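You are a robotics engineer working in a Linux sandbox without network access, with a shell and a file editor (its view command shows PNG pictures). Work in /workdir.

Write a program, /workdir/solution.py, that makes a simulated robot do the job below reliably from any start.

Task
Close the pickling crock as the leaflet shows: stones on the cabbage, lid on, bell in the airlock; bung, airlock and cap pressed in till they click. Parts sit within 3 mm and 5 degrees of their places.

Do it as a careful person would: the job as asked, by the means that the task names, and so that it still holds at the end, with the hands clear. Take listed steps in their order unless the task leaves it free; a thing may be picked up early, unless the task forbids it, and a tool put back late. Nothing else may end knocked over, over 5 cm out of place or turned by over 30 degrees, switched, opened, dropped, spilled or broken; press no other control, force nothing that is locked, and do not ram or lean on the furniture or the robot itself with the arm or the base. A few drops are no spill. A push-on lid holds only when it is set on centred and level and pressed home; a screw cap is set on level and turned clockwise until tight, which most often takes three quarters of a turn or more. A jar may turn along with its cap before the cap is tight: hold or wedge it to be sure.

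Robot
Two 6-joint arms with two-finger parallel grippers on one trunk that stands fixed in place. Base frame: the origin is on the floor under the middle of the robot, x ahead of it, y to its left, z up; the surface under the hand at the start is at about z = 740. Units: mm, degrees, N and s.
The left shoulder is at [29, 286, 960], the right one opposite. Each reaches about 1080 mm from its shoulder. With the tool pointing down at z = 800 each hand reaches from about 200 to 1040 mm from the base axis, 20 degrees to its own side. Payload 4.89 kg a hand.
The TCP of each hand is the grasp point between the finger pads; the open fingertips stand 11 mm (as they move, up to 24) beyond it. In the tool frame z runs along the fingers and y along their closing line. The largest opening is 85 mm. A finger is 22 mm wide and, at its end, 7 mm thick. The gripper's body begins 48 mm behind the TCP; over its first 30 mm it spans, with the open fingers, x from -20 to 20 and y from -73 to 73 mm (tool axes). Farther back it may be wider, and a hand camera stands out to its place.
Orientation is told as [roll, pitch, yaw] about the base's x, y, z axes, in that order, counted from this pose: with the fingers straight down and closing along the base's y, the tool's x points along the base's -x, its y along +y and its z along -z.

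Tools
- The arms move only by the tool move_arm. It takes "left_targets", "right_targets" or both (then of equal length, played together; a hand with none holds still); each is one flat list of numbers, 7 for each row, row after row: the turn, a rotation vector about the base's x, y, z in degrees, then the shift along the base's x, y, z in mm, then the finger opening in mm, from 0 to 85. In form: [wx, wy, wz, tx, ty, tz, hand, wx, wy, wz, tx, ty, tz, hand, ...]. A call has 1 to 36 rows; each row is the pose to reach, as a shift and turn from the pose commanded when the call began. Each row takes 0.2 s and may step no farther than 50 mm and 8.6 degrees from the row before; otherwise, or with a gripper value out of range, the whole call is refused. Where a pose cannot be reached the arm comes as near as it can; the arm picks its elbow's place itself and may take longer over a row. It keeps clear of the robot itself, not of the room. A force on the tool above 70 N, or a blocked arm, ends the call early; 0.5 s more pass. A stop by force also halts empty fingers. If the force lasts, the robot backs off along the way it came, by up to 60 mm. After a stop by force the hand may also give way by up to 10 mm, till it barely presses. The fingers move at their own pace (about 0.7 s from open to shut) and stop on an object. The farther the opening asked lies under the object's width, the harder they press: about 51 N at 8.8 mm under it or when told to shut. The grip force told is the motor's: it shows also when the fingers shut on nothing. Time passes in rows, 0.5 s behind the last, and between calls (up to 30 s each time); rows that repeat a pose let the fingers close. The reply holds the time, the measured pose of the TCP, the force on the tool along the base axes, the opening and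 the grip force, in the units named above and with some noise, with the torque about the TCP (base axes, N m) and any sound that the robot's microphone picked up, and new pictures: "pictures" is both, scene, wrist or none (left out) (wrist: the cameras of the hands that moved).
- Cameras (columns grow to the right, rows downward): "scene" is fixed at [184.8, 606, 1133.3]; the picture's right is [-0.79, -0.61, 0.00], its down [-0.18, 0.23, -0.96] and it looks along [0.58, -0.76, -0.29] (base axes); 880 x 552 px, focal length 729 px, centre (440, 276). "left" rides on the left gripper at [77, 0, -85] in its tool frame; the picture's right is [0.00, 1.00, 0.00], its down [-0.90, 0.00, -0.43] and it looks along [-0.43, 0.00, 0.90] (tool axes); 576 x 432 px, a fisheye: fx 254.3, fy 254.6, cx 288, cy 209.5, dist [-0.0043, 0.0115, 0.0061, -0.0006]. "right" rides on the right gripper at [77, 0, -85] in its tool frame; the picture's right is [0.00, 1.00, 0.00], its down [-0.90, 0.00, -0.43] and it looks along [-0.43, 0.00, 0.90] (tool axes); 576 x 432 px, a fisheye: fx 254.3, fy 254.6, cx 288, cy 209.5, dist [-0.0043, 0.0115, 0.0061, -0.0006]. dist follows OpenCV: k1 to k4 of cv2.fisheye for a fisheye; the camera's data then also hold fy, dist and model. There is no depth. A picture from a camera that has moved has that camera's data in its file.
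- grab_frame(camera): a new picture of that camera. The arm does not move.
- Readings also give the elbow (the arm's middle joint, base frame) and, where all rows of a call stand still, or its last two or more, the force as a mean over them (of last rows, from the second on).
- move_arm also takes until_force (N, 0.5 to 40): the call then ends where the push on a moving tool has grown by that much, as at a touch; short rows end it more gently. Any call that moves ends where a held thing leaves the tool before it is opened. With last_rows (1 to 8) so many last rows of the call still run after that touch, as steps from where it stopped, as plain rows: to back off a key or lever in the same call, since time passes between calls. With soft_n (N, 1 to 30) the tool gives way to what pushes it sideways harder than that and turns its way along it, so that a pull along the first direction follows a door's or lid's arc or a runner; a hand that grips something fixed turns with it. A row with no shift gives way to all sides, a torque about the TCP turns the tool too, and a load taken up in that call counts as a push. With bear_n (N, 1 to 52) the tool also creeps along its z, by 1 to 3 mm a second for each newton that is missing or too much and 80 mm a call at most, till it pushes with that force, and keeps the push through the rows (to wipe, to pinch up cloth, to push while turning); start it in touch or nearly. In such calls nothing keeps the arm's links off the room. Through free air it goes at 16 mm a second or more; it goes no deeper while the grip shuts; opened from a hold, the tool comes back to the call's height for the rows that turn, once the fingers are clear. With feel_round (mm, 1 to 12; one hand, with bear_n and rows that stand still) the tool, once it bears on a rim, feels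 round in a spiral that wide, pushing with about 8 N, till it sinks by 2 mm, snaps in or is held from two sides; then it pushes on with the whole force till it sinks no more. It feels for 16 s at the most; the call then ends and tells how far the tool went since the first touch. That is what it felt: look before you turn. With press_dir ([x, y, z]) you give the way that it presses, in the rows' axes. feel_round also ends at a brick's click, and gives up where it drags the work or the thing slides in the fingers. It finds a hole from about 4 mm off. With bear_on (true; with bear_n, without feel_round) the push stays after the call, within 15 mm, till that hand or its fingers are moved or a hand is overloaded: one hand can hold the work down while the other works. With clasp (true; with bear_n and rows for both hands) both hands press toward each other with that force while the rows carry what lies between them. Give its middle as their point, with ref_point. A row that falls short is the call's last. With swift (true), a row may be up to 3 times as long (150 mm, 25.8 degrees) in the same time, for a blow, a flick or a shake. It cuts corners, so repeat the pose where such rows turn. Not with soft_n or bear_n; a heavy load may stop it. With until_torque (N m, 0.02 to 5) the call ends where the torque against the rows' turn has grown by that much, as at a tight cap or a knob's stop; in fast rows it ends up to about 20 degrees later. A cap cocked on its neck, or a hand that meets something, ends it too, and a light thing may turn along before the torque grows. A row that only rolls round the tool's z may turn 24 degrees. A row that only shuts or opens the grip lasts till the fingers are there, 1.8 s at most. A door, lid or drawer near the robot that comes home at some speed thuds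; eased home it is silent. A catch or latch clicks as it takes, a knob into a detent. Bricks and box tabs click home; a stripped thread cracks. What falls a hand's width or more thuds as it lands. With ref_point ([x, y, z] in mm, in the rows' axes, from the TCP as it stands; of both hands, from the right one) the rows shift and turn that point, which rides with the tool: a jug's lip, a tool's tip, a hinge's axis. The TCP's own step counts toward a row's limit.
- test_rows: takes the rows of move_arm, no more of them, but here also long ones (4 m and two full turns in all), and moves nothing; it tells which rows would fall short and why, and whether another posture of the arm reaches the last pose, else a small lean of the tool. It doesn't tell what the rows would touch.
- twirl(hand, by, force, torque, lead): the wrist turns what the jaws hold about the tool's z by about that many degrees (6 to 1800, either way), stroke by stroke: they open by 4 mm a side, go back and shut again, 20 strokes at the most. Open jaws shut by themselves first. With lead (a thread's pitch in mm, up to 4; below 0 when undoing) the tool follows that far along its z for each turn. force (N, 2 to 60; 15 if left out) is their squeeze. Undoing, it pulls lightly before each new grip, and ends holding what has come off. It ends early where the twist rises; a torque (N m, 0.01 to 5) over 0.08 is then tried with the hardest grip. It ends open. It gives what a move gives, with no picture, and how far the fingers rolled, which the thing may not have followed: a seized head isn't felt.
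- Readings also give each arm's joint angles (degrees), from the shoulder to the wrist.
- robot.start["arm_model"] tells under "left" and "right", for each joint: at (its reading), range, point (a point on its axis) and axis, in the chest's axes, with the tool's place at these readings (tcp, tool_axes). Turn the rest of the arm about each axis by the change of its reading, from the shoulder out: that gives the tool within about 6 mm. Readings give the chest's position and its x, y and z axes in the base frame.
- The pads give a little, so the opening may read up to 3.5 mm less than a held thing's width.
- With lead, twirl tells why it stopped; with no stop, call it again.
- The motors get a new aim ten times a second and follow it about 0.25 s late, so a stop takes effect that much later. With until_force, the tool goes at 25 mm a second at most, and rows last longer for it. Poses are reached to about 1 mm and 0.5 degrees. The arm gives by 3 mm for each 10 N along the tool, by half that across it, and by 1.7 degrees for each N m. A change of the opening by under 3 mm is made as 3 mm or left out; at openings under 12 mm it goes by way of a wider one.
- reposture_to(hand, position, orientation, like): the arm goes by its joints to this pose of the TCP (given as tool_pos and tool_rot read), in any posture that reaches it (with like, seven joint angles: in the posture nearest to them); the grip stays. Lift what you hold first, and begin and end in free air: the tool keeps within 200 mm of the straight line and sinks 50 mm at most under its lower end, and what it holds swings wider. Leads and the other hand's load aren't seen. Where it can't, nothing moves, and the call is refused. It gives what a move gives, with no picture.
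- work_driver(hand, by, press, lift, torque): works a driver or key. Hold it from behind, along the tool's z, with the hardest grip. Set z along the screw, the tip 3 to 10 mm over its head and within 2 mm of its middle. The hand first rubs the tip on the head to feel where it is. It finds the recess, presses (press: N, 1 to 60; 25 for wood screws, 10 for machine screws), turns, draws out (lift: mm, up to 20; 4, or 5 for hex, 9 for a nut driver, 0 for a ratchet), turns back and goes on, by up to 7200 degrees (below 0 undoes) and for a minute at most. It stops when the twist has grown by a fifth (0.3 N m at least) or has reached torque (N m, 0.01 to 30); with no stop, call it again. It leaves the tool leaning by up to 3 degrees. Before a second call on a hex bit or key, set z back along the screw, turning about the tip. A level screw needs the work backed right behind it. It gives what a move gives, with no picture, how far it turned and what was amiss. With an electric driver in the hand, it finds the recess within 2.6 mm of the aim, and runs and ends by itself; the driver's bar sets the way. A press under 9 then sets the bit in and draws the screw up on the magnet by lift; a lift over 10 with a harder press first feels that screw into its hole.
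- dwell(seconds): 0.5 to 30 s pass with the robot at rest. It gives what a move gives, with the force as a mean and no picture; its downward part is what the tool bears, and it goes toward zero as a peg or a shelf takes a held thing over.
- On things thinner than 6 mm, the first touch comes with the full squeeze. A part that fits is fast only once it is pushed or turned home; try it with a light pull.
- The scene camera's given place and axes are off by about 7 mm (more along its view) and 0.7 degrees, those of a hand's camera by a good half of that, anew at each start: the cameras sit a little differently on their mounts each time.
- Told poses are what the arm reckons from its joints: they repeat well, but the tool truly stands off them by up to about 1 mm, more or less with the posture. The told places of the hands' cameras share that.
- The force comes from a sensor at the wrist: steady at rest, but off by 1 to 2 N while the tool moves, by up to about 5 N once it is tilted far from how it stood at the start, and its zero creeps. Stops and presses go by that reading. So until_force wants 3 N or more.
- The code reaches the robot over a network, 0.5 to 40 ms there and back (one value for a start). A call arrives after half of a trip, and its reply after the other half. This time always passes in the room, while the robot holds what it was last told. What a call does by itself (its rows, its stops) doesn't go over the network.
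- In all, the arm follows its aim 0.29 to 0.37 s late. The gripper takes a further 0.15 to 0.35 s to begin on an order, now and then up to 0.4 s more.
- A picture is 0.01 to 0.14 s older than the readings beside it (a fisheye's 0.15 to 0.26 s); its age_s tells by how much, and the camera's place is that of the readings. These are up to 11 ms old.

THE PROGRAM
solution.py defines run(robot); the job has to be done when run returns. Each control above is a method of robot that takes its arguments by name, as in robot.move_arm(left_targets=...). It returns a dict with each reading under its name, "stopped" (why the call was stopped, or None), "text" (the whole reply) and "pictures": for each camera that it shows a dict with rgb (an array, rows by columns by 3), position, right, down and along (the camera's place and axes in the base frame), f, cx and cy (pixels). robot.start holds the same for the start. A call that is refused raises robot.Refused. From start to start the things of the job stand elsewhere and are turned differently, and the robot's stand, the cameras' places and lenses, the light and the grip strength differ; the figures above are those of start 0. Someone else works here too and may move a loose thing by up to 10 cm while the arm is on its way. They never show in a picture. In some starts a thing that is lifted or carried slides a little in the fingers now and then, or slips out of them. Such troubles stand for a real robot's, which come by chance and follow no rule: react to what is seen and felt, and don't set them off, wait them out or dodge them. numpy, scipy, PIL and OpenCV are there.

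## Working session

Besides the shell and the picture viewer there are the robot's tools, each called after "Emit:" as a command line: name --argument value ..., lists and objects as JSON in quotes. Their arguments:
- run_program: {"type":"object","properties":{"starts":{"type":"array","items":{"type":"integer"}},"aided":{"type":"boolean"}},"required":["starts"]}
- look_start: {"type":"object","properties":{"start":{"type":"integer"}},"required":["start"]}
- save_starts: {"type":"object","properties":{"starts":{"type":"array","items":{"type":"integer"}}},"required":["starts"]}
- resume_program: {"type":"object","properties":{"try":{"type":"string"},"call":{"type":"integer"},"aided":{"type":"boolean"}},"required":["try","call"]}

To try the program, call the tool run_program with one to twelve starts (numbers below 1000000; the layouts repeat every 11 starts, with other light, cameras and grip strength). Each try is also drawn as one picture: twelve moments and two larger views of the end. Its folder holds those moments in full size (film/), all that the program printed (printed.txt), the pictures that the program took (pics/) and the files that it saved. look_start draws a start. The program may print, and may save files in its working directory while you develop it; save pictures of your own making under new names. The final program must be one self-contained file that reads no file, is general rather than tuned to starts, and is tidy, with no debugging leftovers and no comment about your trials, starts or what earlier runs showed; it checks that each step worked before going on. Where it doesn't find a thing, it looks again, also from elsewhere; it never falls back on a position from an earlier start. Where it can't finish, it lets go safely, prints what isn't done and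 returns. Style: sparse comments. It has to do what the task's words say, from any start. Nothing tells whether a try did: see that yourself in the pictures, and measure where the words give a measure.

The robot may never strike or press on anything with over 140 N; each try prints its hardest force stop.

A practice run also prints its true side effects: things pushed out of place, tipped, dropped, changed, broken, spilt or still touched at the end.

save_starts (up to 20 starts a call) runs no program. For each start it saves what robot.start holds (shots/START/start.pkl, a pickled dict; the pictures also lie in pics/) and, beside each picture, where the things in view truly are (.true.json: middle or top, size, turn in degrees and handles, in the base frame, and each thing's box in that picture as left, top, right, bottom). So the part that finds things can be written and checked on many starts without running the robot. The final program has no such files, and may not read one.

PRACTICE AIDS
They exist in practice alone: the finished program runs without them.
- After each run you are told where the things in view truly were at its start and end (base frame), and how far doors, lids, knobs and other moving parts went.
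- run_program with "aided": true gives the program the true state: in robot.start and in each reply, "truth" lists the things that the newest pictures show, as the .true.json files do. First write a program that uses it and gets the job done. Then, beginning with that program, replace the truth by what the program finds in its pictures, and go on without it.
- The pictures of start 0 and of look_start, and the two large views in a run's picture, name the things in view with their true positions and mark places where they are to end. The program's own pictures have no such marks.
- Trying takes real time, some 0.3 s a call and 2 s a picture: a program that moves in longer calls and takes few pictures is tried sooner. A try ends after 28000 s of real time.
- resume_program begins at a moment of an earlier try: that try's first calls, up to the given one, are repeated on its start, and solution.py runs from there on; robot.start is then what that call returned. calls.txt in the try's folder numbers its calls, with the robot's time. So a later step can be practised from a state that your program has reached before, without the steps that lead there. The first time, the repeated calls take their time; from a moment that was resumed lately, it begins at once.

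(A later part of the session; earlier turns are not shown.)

View /workdir/v/a.png

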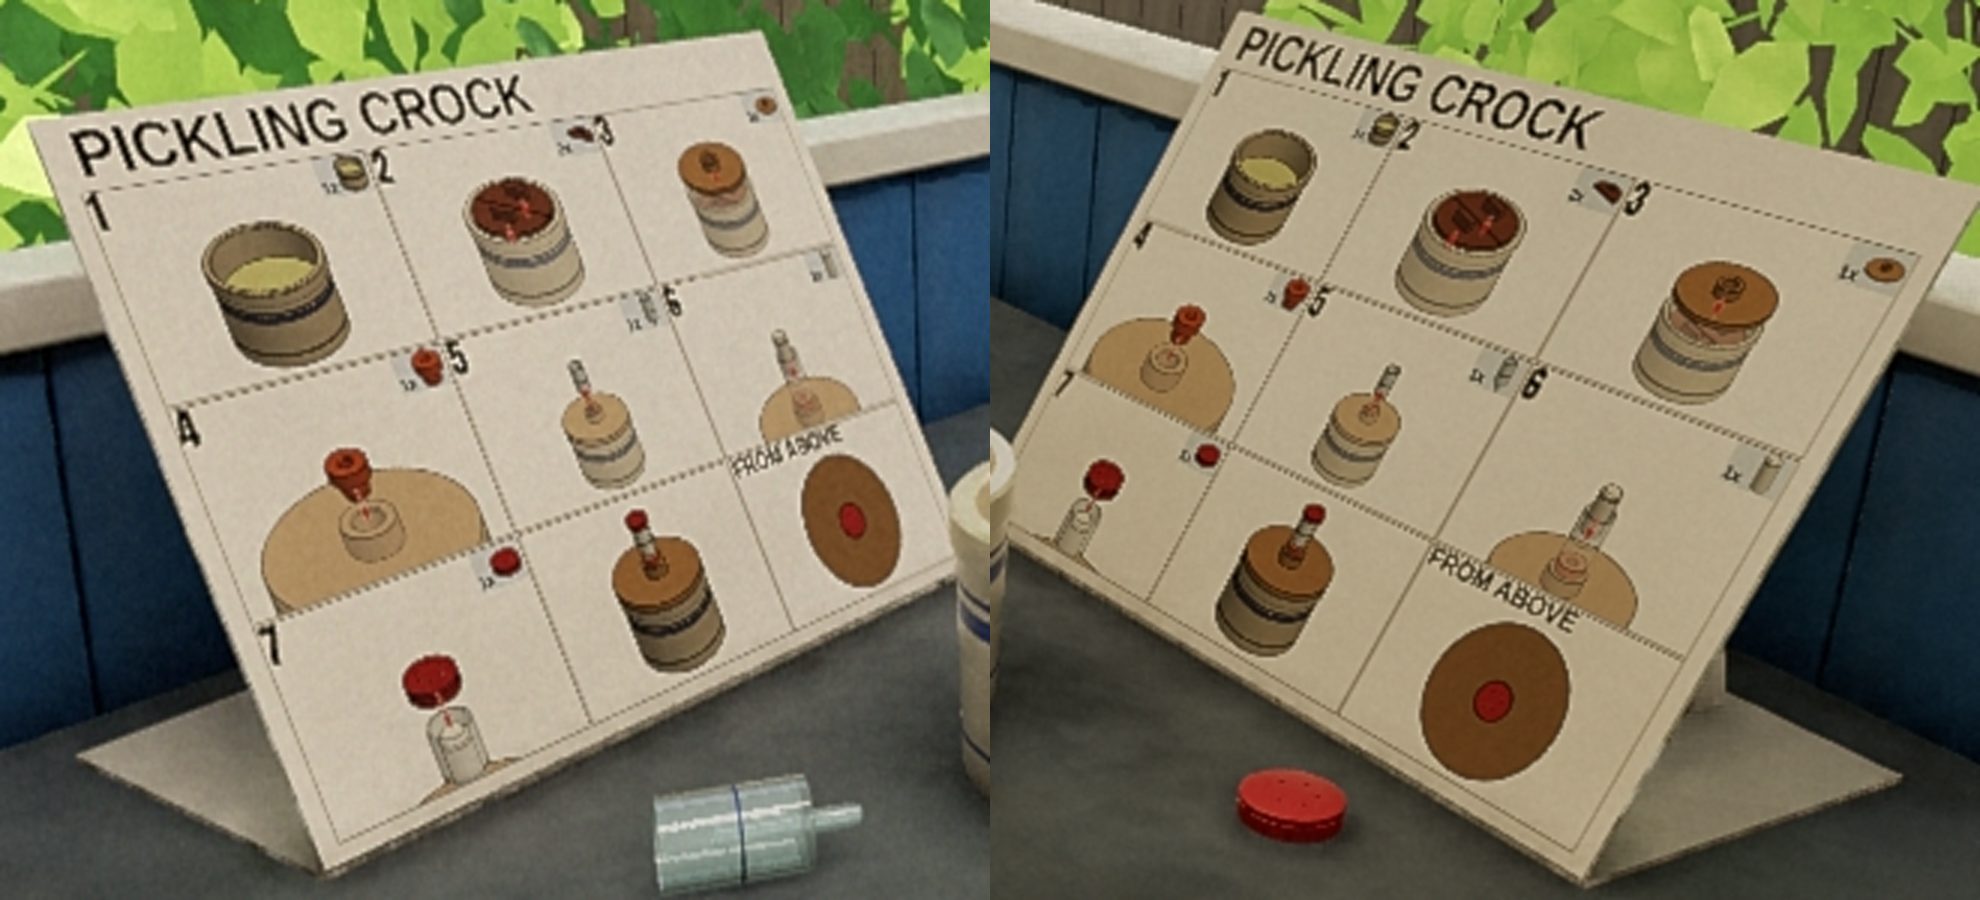

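Emit:
look_start --start 6

```text
clock: 0.0
left_tool_pos: [661.7, 339.2, 1091.9]
left_tool_rot: [0.0, 0.0, -0.1]
left_contact_force: [0.0, 0.0, 0.0]
left_ft_torque: [0.0, 0.0, 0.0]
left_opening: 85.3
left_finger_force: 0.0
left_joint angles: [-5.1, 13.8, 0.0, 81.8, 95.7, 90.0, -5.2]
left_elbow: [161.7, 421.9, 1373.1]
right_tool_pos: [606.7, -260.5, 1101.4]
right_tool_rot: [0.0, 0.0, 0.0]
right_contact_force: [0.0, 0.0, 0.0]
right_ft_torque: [0.0, 0.0, 0.0]
right_opening: 85.3
right_finger_force: 0.1
right_joint angles: [2.7, 8.6, 0.0, 86.8, 95.3, 90.0, 2.7]
right_elbow: [122.9, -410.0, 1380.1]
chest position: [0.1, -0.1, 960.1]
chest axes: [[1.0, 0.0, 0.0], [0.0, 1.0, 0.0], [0.0, 0.0, 1.0]]
pictures: runs/002_start6/pics/000_scene.png, runs/002_start6/pics/000_right.png, runs/002_start6/pics/000_left.png
```

View /workdir/runs/002_start6/pics/000_scene.png

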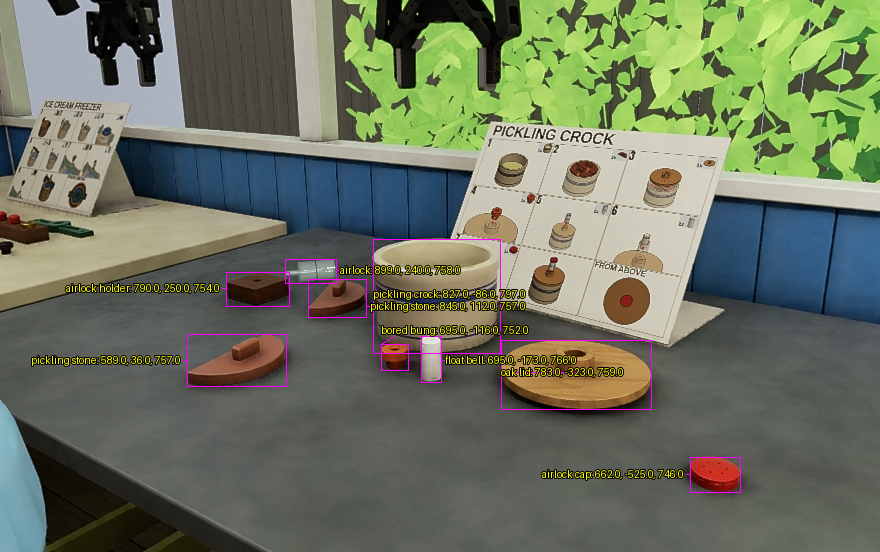

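```bash
cd /workdir; python3 -c "
import pickle,cv2,numpy as np
ims=[]
for s in [1,3,9,7,14,20-1]:
    d=pickle.load(open(f'shots/{s}/start.pkl','rb'))['pictures']
    ims+= [d['right']['rgb'],d['left']['rgb']]
m=np.vstack([np.hstack(ims[4*i:4*i+4]) for i in range(3)])
cv2.imwrite('v/a.png',m[...,::-1])
"
```

```text
(no output)
```

View /workdir/v/a.png

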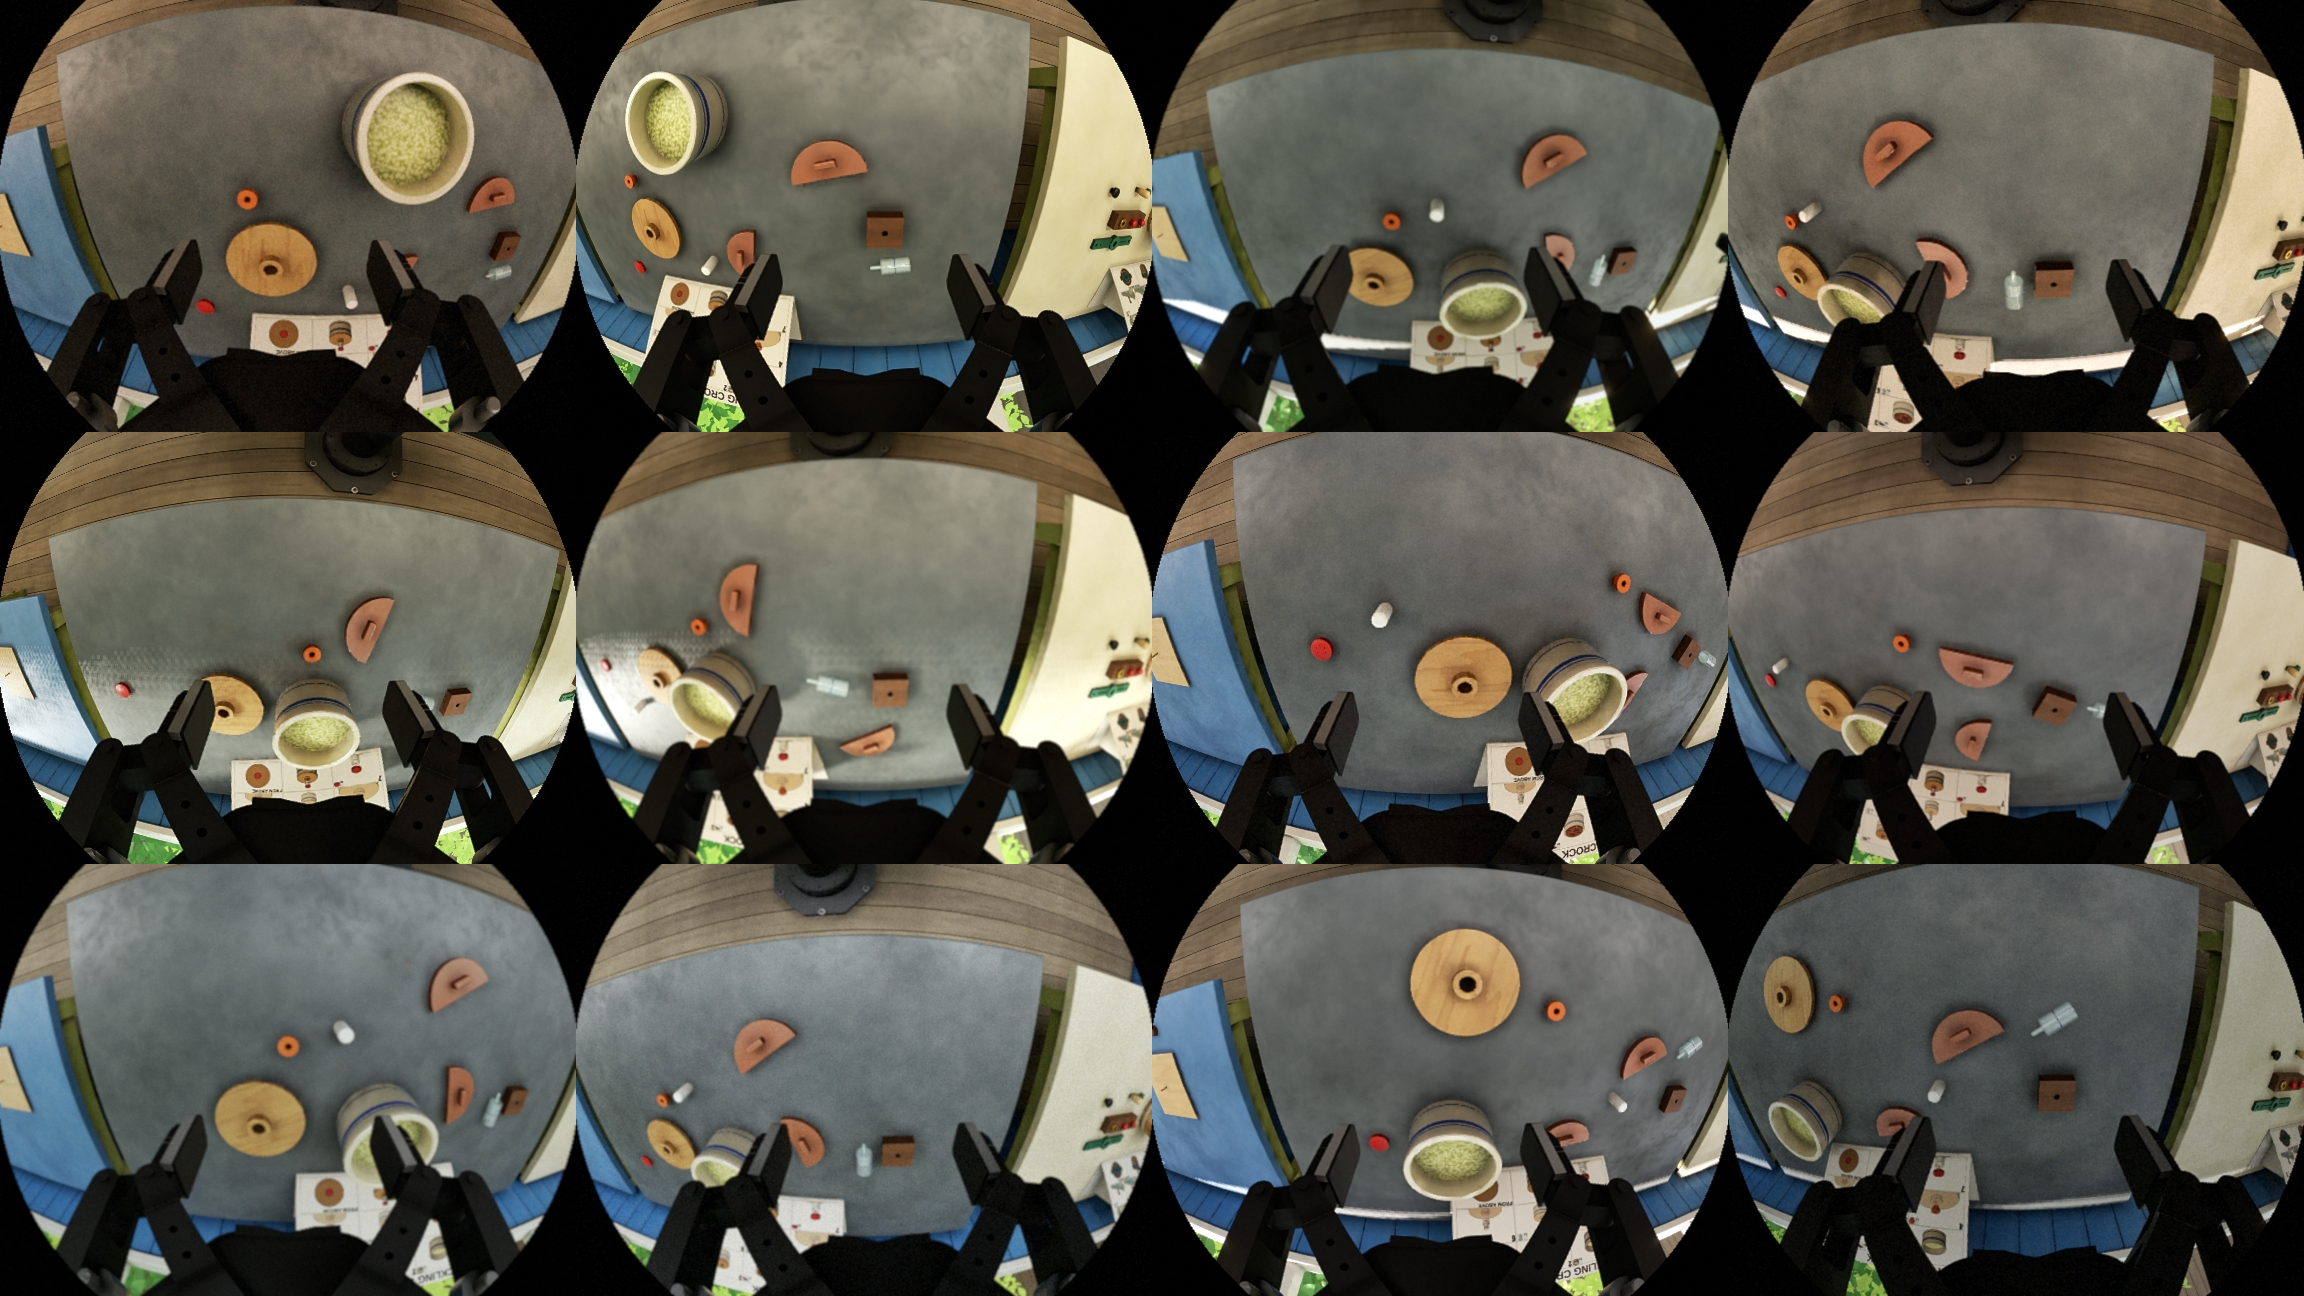

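```bash
cd /workdir; cat > solution.py <<'EOF'
import numpy as np, pickle, json
from scipy.spatial.transform import Rotation as Rot
R0 = np.diag([-1., 1., -1.])
def ori(yaw=0, pitch=0, roll=0):
    return Rot.from_euler('xyz', [roll, pitch, yaw], degrees=True).as_matrix() @ R0
class B:
    def __init__(s, robot):
        s.r = robot; s.last = robot.start; s.n = 0; s.log = []
        s.op = {'left': 85, 'right': 85}
    def pose(s, h):
        return np.array(s.last[h + '_tool_pos']), Rot.from_euler('xyz', s.last[h + '_tool_rot'], degrees=True).as_matrix() @ R0
    def go(s, h, p, R, op=None, **kw):
        if op is not None: s.op[h] = op
        p0, Ra = s.pose(h)
        d = np.array(p) - p0; w = Rot.from_matrix(R @ Ra.T).as_rotvec(degrees=True)
        n = int(max(1, np.ceil(np.linalg.norm(d) / 40), np.ceil(np.linalg.norm(w) / 8)))
        rows = []
        for i in range(1, n + 1): rows += list(w * i / n) + list(d * i / n) + [s.op[h]]
        rows += rows[-7:]
        s.last = s.r.move_arm(**{h + '_targets': [float(x) for x in rows]}, **kw)
        q, Rb = s.pose(h)
        print(h, 'err', (q - p).round(1), Rot.from_matrix(Rb @ R.T).as_rotvec(degrees=True).round(2), s.last['stopped'], s.last['clock'])
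    def snap(s, h, tag):
        r = s.r.grab_frame(camera=h)
        s.log.append((tag, h, r, s.last))
def run(robot):
    b = B(robot)
    T = {}
    print(json.dumps(robot.start['truth'])[:1500])
    for t in json.load(open('/workdir/shots/0/pics/000_scene.true.json'))['things'] if False else robot.start['truth']:
        T.setdefault(t['name'], np.array(t['centre']))
    print(T)
    r = robot.test_rows(right_targets=[0,0,0,500,0,-300,85]); print(r)
    r = robot.test_rows(right_targets=[0,0,0,100,0,-100,85]); print(r)
    r = robot.grab_frame(camera='right'); print({k: v for k, v in r.items() if k != 'pictures'})
    for h, name, dz in [('right', 'airlock cap', 40), ('right', 'bored bung', 45), ('right', 'float bell', 60), ('right', 'oak lid', 60), ('right', 'pickling crock', 110), ('right', 'pickling stone', 60), ('left', 'airlock holder', 50), ('left', 'airlock', 50)]:
        c = T[name]
        p, R = b.pose(h)
        b.go(h, [p[0], p[1], max(p[2], 950)], ori())
        b.go(h, [c[0], c[1], 950], ori())
        b.go(h, c + [0, 0, dz], ori()); b.snap(h, name)
        if name == 'airlock cap': print(b.last['text'])
        b.go(h, c + [55, 0, dz], ori()); b.snap(h, name)
        b.go(h, c + [-30, 0, dz + 10], ori(0, -35)); b.snap(h, name)
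        b.go(h, c + [0, 0, dz + 20], ori(90 if h == 'right' else -90)); b.snap(h, name)
        if name == 'pickling stone':
            b.go(h, [550, -400, 1000], ori())
    pickle.dump(b.log, open('log.pkl', 'wb'))
EOF
```

```text
(no output)
```

Emit:
run_program --starts '[0]' --aided true

```text
start 0: the program ran to its end; ended at 106 s after 84 calls; force stops 0; side effects: none; picture: runs/003_start0/film.png
truly, at the start (base frame, mm): pickling crock middle [823.0, -172.0, 797.0], turned -71.0 degrees; pickling stone middle [585.0, -150.0, 757.0], turned 52.0 degrees; pickling stone middle [811.0, 65.0, 757.0], turned 116.0 degrees; oak lid middle [799.0, -405.0, 759.0], turned -88.0 degrees; float bell middle [833.0, -558.0, 766.0], turned 20.0 degrees; bored bung middle [730.0, -610.0, 752.0], turned -159.0 degrees; airlock middle [694.0, 271.0, 758.0], turned 84.0 degrees; airlock cap middle [585.0, -426.0, 746.0], turned -94.0 degrees; airlock holder middle [790.0, 200.0, 754.0], turned -90.0 degrees
truly, at the end (base frame, mm): pickling crock middle [823.0, -172.0, 797.0], turned -71.0 degrees; pickling stone middle [585.0, -150.0, 757.0], turned 52.0 degrees; pickling stone middle [811.0, 65.0, 757.0], turned 116.0 degrees; oak lid middle [799.0, -405.0, 759.0], turned -88.0 degrees; float bell middle [833.0, -558.0, 766.0], turned 20.0 degrees; bored bung middle [730.0, -610.0, 752.0], turned -159.0 degrees; airlock middle [694.0, 271.0, 758.0], turned 84.0 degrees; airlock cap middle [585.0, -426.0, 746.0], turned -94.0 degrees; airlock holder middle [790.0, 200.0, 754.0], turned -90.0 degrees
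ition: [-0.1, 0.0, 960.0]
chest axes: [[1.0, 0.0, 0.0], [0.0, 1.0, 0.0], [0.0, 0.0, 1.0]]
right err [-0.1 -0.2  0.2] [0.  0.2 0. ] None 6.4
right err [ 0.9 -0.1  0.3] [ 0.  -0.3  0. ] None 8.2
right err [-0.2 -0.6  0. ] [-0.2 -0.1  0.1] None 11.5
right err [-0.6  0.5  0. ] [-0.  -0.5 -0.3] None 14.8
right err [-0.2  0.  -0.4] [0.1 0.5 0.1] None 16.9
right err [ 0.4  0.1 -0.5] [0.1 0.  0.1] None 18.6
right err [0.4 0.3 0.6] [-0.2 -0.1  0.1] None 19.8
right err [-0.3 -0.6  0.5] [ 0.16 -0.1   0.01] None 21.7
right err [-0.2  0.  -0.3] [-0.2  0.   0. ] None 25.0
right err [ 0.4  0.2 -0.4] [0.  0.1 0. ] None 28.3
right err [-0.2  0.4  0. ] [-0.1 -0.4 -0. ] None 29.9
right err [ 0.  -0.4  0.1] [0.  0.2 0. ] None 31.6
right err [ 0.1  0.  -0.5] [0.  0.2 0. ] None 32.9
right err [-0.2 -0.2  0.7] [ 0.16 -0.3  -0.08] None 34.9
right err [-0.1  0.5  0.1] [-0.2  0.   0. ] None 38.2
right err [ 0.2  0.1 -0.2] [-0.3 -0.2  0.1] None 41.5
right err [ 0.  -0.3 -0.1] [0.2 0.1 0.1] None 43.1
right err [ 0.5 -0.2 -0.1] [0.2 0.1 0.1] None 44.8
right err [-0.8  0.2  0. ] [-0.2 -0.2 -0.4] None 46.1
right err [-0.1  0.2  0.6] [-0.16 -0.   -0.01] None 48.0
right err [ 0.3  0.  -0.2] [-0.1  0.3  0.3] None 51.3
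right err [-0.1  0.  -0.2] [-0.2 -0.1 -0.3] None 54.5
right err [0.2 0.2 0.2] [0.  0.  0.2] None 56.6
right err [ 0.  -0.5 -0.1] [ 0.  -0.1  0.2] None 57.9
right err [-0.4  0.2 -0.4] [ 0.   0.1 -0.3] None 59.2
right err [1.  0.  0.5] [-0.08  0.1   0.14] None 61.1
right err [-0.9  0.  -0.4] [ 0.1  0.2 -0.3] None 64.3
right err [ 0.4 -0.1  0.3] [0.2 0.  0.1] None 67.6
right err [-0.5 -0.2  0.5] [-0.3  0.1  0.2] None 69.7
right err [ 0.5  0.3 -0.7] [-0.1  0.1 -0.3] None 71.4
right err [-0.3 -0.3  0.5] [-0.1  0.1  0.2] None 72.7
right err [-0.2 -0.1 -0.5] [-0.08 -0.2  -0.16] None 74.6
right err [0.5 0.4 0.2] [0.2 0.3 0.1] None 77.8
right err [-0.2 -0.3  0.1] [ 0.2  0.4 -0. ] None 81.1
left err [0. 0. 0.] [0. 0. 0.] None 82.2
left err [-0.3 -0.3 -0.3] [0.  0.1 0. ] None 84.7
left err [0.4 0.  0.6] [0.  0.1 0. ] None 86.3
left err [-0.4 -0.2 -0.4] [0.  0.1 0. ] None 87.6
left err [0.3 0.3 0.7] [-0.  -0.5 -0.1] None 89.5
left err [ 0.   0.  -0.1] [0.1 0.1 0.1] None 92.8
left err [-0.4  0.3 -0.4] [-0.1  0.2  0. ] None 96.1
left err [0.7 0.1 0. ] [ 0.1 -0.2  0. ] None 97.6
left err [-0.2 -0.1  0.1] [ 0.2 -0.  -0.1] None 99.2
left err [-0.6 -0.1 -0.2] [ 0.2  0.1 -0.1] None 100.5
left err [ 0.1 -0.2  0.2] [-0.08  0.1  -0.16] None 102.4
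left err [0.3 0.1 0.1] [-0.1  0.3  0.2] None 105.7
```

```bash
cd /workdir; ls runs/003_start0 runs/003_start0/pics | head -30; head -c 7000 runs/003_start0/printed.txt; head -20 runs/003_start0/calls.txt | cut -c1-200
```

```text
runs/003_start0:
calls.txt
film
film.png
log.pkl
pics
printed.txt
solution.py

runs/003_start0/pics:
000_left.json
000_left.png
000_right.json
000_right.png
000_scene.json
000_scene.png
003_right.json
003_right.png
008_right.json
008_right.png
010_right.json
010_right.png
012_right.json
012_right.png
015_right.json
015_right.png
020_right.json
020_right.png
022_right.json
022_right.png
[{"name": "pickling crock", "centre": [823.0, -172.0, 797.0], "size": [176.0, 176.0, 115.0], "yaw": -71.0, "tilt": 0, "foot_top_z": [740.0, 855.0]}, {"name": "pickling stone", "centre": [585.0, -150.0, 757.0], "size": [145.0, 70.0, 34.0], "yaw": 52.0, "tilt": 0, "foot_top_z": [740.0, 774.0]}, {"name": "pickling stone", "centre": [811.0, 65.0, 757.0], "size": [145.0, 70.0, 34.0], "yaw": 116.0, "tilt": 0, "foot_top_z": [740.0, 774.0]}, {"name": "oak lid", "centre": [799.0, -405.0, 759.0], "size": [176.0, 176.0, 38.0], "yaw": -88.0, "tilt": 0, "foot_top_z": [740.0, 778.0]}, {"name": "float bell", "centre": [833.0, -558.0, 766.0], "size": [24.0, 24.0, 52.0], "yaw": 20.0, "tilt": 0, "foot_top_z": [740.0, 792.0]}, {"name": "bored bung", "centre": [730.0, -610.0, 752.0], "size": [34.0, 32.0, 25.0], "yaw": -159.0, "tilt": 0, "foot_top_z": [740.0, 765.0]}, {"name": "airlock", "centre": [694.0, 271.0, 758.0], "size": [36.0, 36.0, 84.0], "yaw": 84.0, "tilt": 90, "foot_top_z": [740.0, 776.0]}, {"name": "airlock cap", "centre": [585.0, -426.0, 746.0], "size": [43.0, 43.0, 12.0], "yaw": -94.0, "tilt": 0, "foot_top_z": [740.0, 752.0]}, {"name": "airlock holder", "centre": [790.0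, 200.0, 754.0], "size": [70.0, 70.0, 28.0], "yaw": -90.0, "tilt": 0, "foot_top_z": [740.0, 768.0]}]
{'pickling crock': array([ 823., -172.,  797.]), 'pickling stone': array([ 585., -150.,  757.]), 'oak lid': array([ 799., -405.,  759.]), 'float bell': array([ 833., -558.,  766.]), 'bored bung': array([ 730., -610.,  752.]), 'airlock': array([694., 271., 758.]), 'airlock cap': array([ 585., -426.,  746.]), 'airlock holder': array([790., 200., 754.])}
{'stopped': None, 'text': 'right hand would fall short: row 1 (row 1: joint 3 at its end (1 is at the shoulder); short by 127.0 mm and 0.0 degrees; no clear posture reaches the last pose from here)', 'right hand would fall short': 'row 1 (row 1: joint 3 at its end (1 is at the shoulder); short by 127.0 mm and 0.0 degrees; no clear posture reaches the last pose from here)', 'truth': [{'name': 'pickling crock', 'centre': [823.0, -172.0, 797.0], 'size': [176.0, 176.0, 115.0], 'yaw': -71.0, 'tilt': 0, 'foot_top_z': [740.0, 855.0]}, {'name': 'pickling stone', 'centre': [585.0, -150.0, 757.0], 'size': [145.0, 70.0, 34.0], 'yaw': 52.0, 'tilt': 0, 'foot_top_z': [740.0, 774.0]}, {'name': 'pickling stone', 'centre': [811.0, 65.0, 757.0], 'size': [145.0, 70.0, 34.0], 'yaw': 116.0, 'tilt': 0, 'foot_top_z': [740.0, 774.0]}, {'name': 'oak lid', 'centre': [799.0, -405.0, 759.0], 'size': [176.0, 176.0, 38.0], 'yaw': -88.0, 'tilt': 0, 'foot_top_z': [740.0, 778.0]}, {'name': 'float bell', 'centre': [833.0, -558.0, 766.0], 'size': [24.0, 24.0, 52.0], 'yaw': 20.0, 'tilt': 0, 'foot_top_z': [740.0, 792.0]}, {'name': 'bored bung', 'centre': [730.0, -610.0, 752.0], 'size': [34.0, 32.0, 25.0], 'yaw': -159.0, 'tilt': 0, 'foot_top_z': [740.0, 765.0]}, {'name': 'airlock', 'centre': [694.0, 271.0, 758.0], 'size': [36.0, 36.0, 84.0], 'yaw': 84.0, 'tilt':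 90, 'foot_top_z': [740.0, 776.0]}, {'name': 'airlock cap', 'centre': [585.0, -426.0, 746.0], 'size': [43.0, 43.0, 12.0], 'yaw': -94.0, 'tilt': 0, 'foot_top_z': [740.0, 752.0]}, {'name': 'airlock holder', 'centre': [790.0, 200.0, 754.0], 'size': [70.0, 70.0, 28.0], 'yaw': -90.0, 'tilt': 0, 'foot_top_z': [740.0, 768.0]}], 'pictures': {}}
{'stopped': None, 'text': 'every row is in reach', 'every row is in reach': '', 'truth': [{'name': 'pickling crock', 'centre': [823.0, -172.0, 797.0], 'size': [176.0, 176.0, 115.0], 'yaw': -71.0, 'tilt': 0, 'foot_top_z': [740.0, 855.0]}, {'name': 'pickling stone', 'centre': [585.0, -150.0, 757.0], 'size': [145.0, 70.0, 34.0], 'yaw': 52.0, 'tilt': 0, 'foot_top_z': [740.0, 774.0]}, {'name': 'pickling stone', 'centre': [811.0, 65.0, 757.0], 'size': [145.0, 70.0, 34.0], 'yaw': 116.0, 'tilt': 0, 'foot_top_z': [740.0, 774.0]}, {'name': 'oak lid', 'centre': [799.0, -405.0, 759.0], 'size': [176.0, 176.0, 38.0], 'yaw': -88.0, 'tilt': 0, 'foot_top_z': [740.0, 778.0]}, {'name': 'float bell', 'centre': [833.0, -558.0, 766.0], 'size': [24.0, 24.0, 52.0], 'yaw': 20.0, 'tilt': 0, 'foot_top_z': [740.0, 792.0]}, {'name': 'bored bung', 'centre': [730.0, -610.0, 752.0], 'size': [34.0, 32.0, 25.0], 'yaw': -159.0, 'tilt': 0, 'foot_top_z': [740.0, 765.0]}, {'name': 'airlock', 'centre': [694.0, 271.0, 758.0], 'size': [36.0, 36.0, 84.0], 'yaw': 84.0, 'tilt': 90, 'foot_top_z': [740.0, 776.0]}, {'name': 'airlock cap', 'centre': [585.0, -426.0, 746.0], 'size': [43.0, 43.0, 12.0], 'yaw': -94.0, 'tilt': 0, 'foot_top_z': [740.0, 752.0]}, {'name': 'airlock holder', 'centre': [790.0, 200.0, 754.0], 'size': [70.0, 70.0, 28.0], 'yaw': -90.0, 'tilt': 0, 'foot_top_z': [740.0, 768.0]}], 'pictures': {}}
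{'stopped': None, 'text': 'taken', 'taken': '', 'truth': [{'name': 'pickling crock', 'centre': [823.0, -172.0, 797.0], 'size': [176.0, 176.0, 115.0], 'yaw': -71.0, 'tilt': 0, 'foot_top_z': [740.0, 855.0]}, {'name': 'pickling stone', 'centre': [585.0, -150.0, 757.0], 'size': [145.0, 70.0, 34.0], 'yaw': 52.0, 'tilt': 0, 'foot_top_z': [740.0, 774.0]}, {'name': 'pickling stone', 'centre': [811.0, 65.0, 757.0], 'size': [145.0, 70.0, 34.0], 'yaw': 116.0, 'tilt': 0, 'foot_top_z': [740.0, 774.0]}, {'name': 'oak lid', 'centre': [799.0, -405.0, 759.0], 'size': [176.0, 176.0, 38.0], 'yaw': -88.0, 'tilt': 0, 'foot_top_z': [740.0, 778.0]}, {'name': 'float bell', 'centre': [833.0, -558.0, 766.0], 'size': [24.0, 24.0, 52.0], 'yaw': 20.0, 'tilt': 0, 'foot_top_z': [740.0, 792.0]}, {'name': 'bored bung', 'centre': [730.0, -610.0, 752.0], 'size': [34.0, 32.0, 25.0], 'yaw': -159.0, 'tilt': 0, 'foot_top_z': [740.0, 765.0]}, {'name': 'airlock', 'centre': [694.0, 271.0, 758.0], 'size': [36.0, 36.0, 84.0], 'yaw': 84.0, 'tilt': 90, 'foot_top_z': [740.0, 776.0]}, {'name': 'airlock cap', 'centre': [585.0, -426.0, 746.0], 'size': [43.0, 43.0, 12.0], 'yaw': -94.0, 'tilt': 0, 'foot_top_z': [740.0, 752.0]}, {'name': 'airlock holder', 'centre': [790.0, 200.0, 754.0], 'size': [70.0, 70.0, 28.0], 'yaw': -90.0, 'tilt': 0, 'foot_top_z': [740.0, 768.0]}]}
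right err [-0.2 -0.1  0. ] [ 0.  -0.1  0. ] None 1.1
right err [ 0.  -0.4 -0.1] [ 0.  -0.1  0. ] None 3.2
right err [-0.2  0.8  0. ] [0.  0.2 0. ] None 5.1
clock: 5.1
left_tool_pos: [532.9, 173.3, 1087.5]
left_tool_rot: [0.0, 0.0, 0.0]
left_contact_force: [-0.3, 0.1, -0.2]
left_ft_torque: [-0.01, -0.04, -0.01]
left_opening: 85.2
left_finger_force: 0.1
left_joint angles: [13.0, 3.8, 0.0, 94.2, 98.0, 90.0, 13.0]
left_elbow: [85.9, 407.0, 1384.0]
right_tool_pos: [584.8, -425.2, 786.0]
right_tool_rot: [0.0, 0.2, 0.0]
right_contact_force: [-0.3, 0.1, 0.0]
right_ft_torque: [-0.03, -0.05, 0.03]
right_opening: 85.2
right_finger_force: 0.1
right_joint angles: [-15.3, 24.8, 0.0, 119.3, 143.9, 90.0, -15.4]
right_elbow: [233.9, -459.9, 1346.1]
right joints allow a turn about the tool's z of: [190.0, -160.0]
chest position: [-0.1, 0.0, 960.0]
chest axes: [[1.0, 0.0, 0.0], [0.0, 1.0, 0.0], [0.0, 0.0, 1.0]]
right err [-0.1 -0.2  0.2] [0.  0.2 0. ] N1 0.0 s test_rows
2 0.0 s test_rows
3 0.0 s grab_frame
4 1.1 s move_arm
5 3.2 s move_arm
6 5.1 s move_arm
7 5.1 s grab_frame
8 6.4 s move_arm
9 6.4 s grab_frame
10 8.2 s move_arm
11 8.2 s grab_frame
12 11.5 s move_arm
13 11.5 s grab_frame
14 14.8 s move_arm
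15 16.9 s move_arm
16 18.6 s move_arm
17 18.6 s grab_frame
18 19.8 s move_arm
19 19.8 s grab_frame
20 21.7 s move_arm
```

```bash
cd /workdir; cat > geo.py <<'EOF'
import numpy as np, cv2, pickle
from scipy.spatial.transform import Rotation as Rot
R0 = np.diag([-1., 1., -1.])
class Cam:
    def __init__(s, d):
        s.rgb = d['rgb']; s.p = np.array(d['position'], float)
        s.R = np.array([d['right'], d['down'], d['along']], float).T
        u,_,vt=np.linalg.svd(s.R); s.R=u@vt
        s.fx = d['f']; s.fy = d.get('fy', d['f']); s.cx = d['cx']; s.cy = d['cy']; s.k = d.get('dist')
    def proj(s, P):
        q = (np.asarray(P, float) - s.p) @ s.R
        r = np.hypot(q[..., 0], q[..., 1]) + 1e-12
        if s.k is None:
            return np.stack([s.fx*q[...,0]/q[...,2]+s.cx, s.fy*q[...,1]/q[...,2]+s.cy],-1)
        t = np.arctan2(r, q[..., 2]); t2 = t*t; k = s.k
        d = t*(1+t2*(k[0]+t2*(k[1]+t2*(k[2]+t2*k[3]))))/r
        return np.stack([s.fx*d*q[...,0]+s.cx, s.fy*d*q[...,1]+s.cy], -1)
    def zoom(s, c, half, n=400, up=None):
        c=np.array(c,float); z=c-s.p; z/=np.linalg.norm(z)
        x=np.cross(s.R[:,1],z); x/=np.linalg.norm(x); y=np.cross(z,x)
        g=np.linspace(-half,half,n); X,Y=np.meshgrid(g,g)
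        uv=s.proj(c+X[...,None]*x+Y[...,None]*y).astype(np.float32)
        return cv2.remap(s.rgb,uv[...,0],uv[...,1],cv2.INTER_CUBIC)
EOF
python3 -c "
from geo import *
L=pickle.load(open('runs/003_start0/log.pkl','rb'))
T={}
for t in L[0][2]['truth']: T.setdefault(t['name'],t)
ims=[]
for tag,h,r,last in L:
    c=Cam(r['pictures'][h])
    tt=[t for t in r['truth'] if t['name']==tag][0]
    z=c.zoom(tt['centre'],max(tt['size'])*0.7+6,400)
    ims.append(z[::-1,::-1])
for k in range(2):
    m=np.vstack([np.hstack(ims[16*k+4*i:16*k+4*i+4]) for i in range(4)])
    cv2.imwrite(f'v/m{k}.png',m[...,::-1])
"
```

```text
(no output)
```

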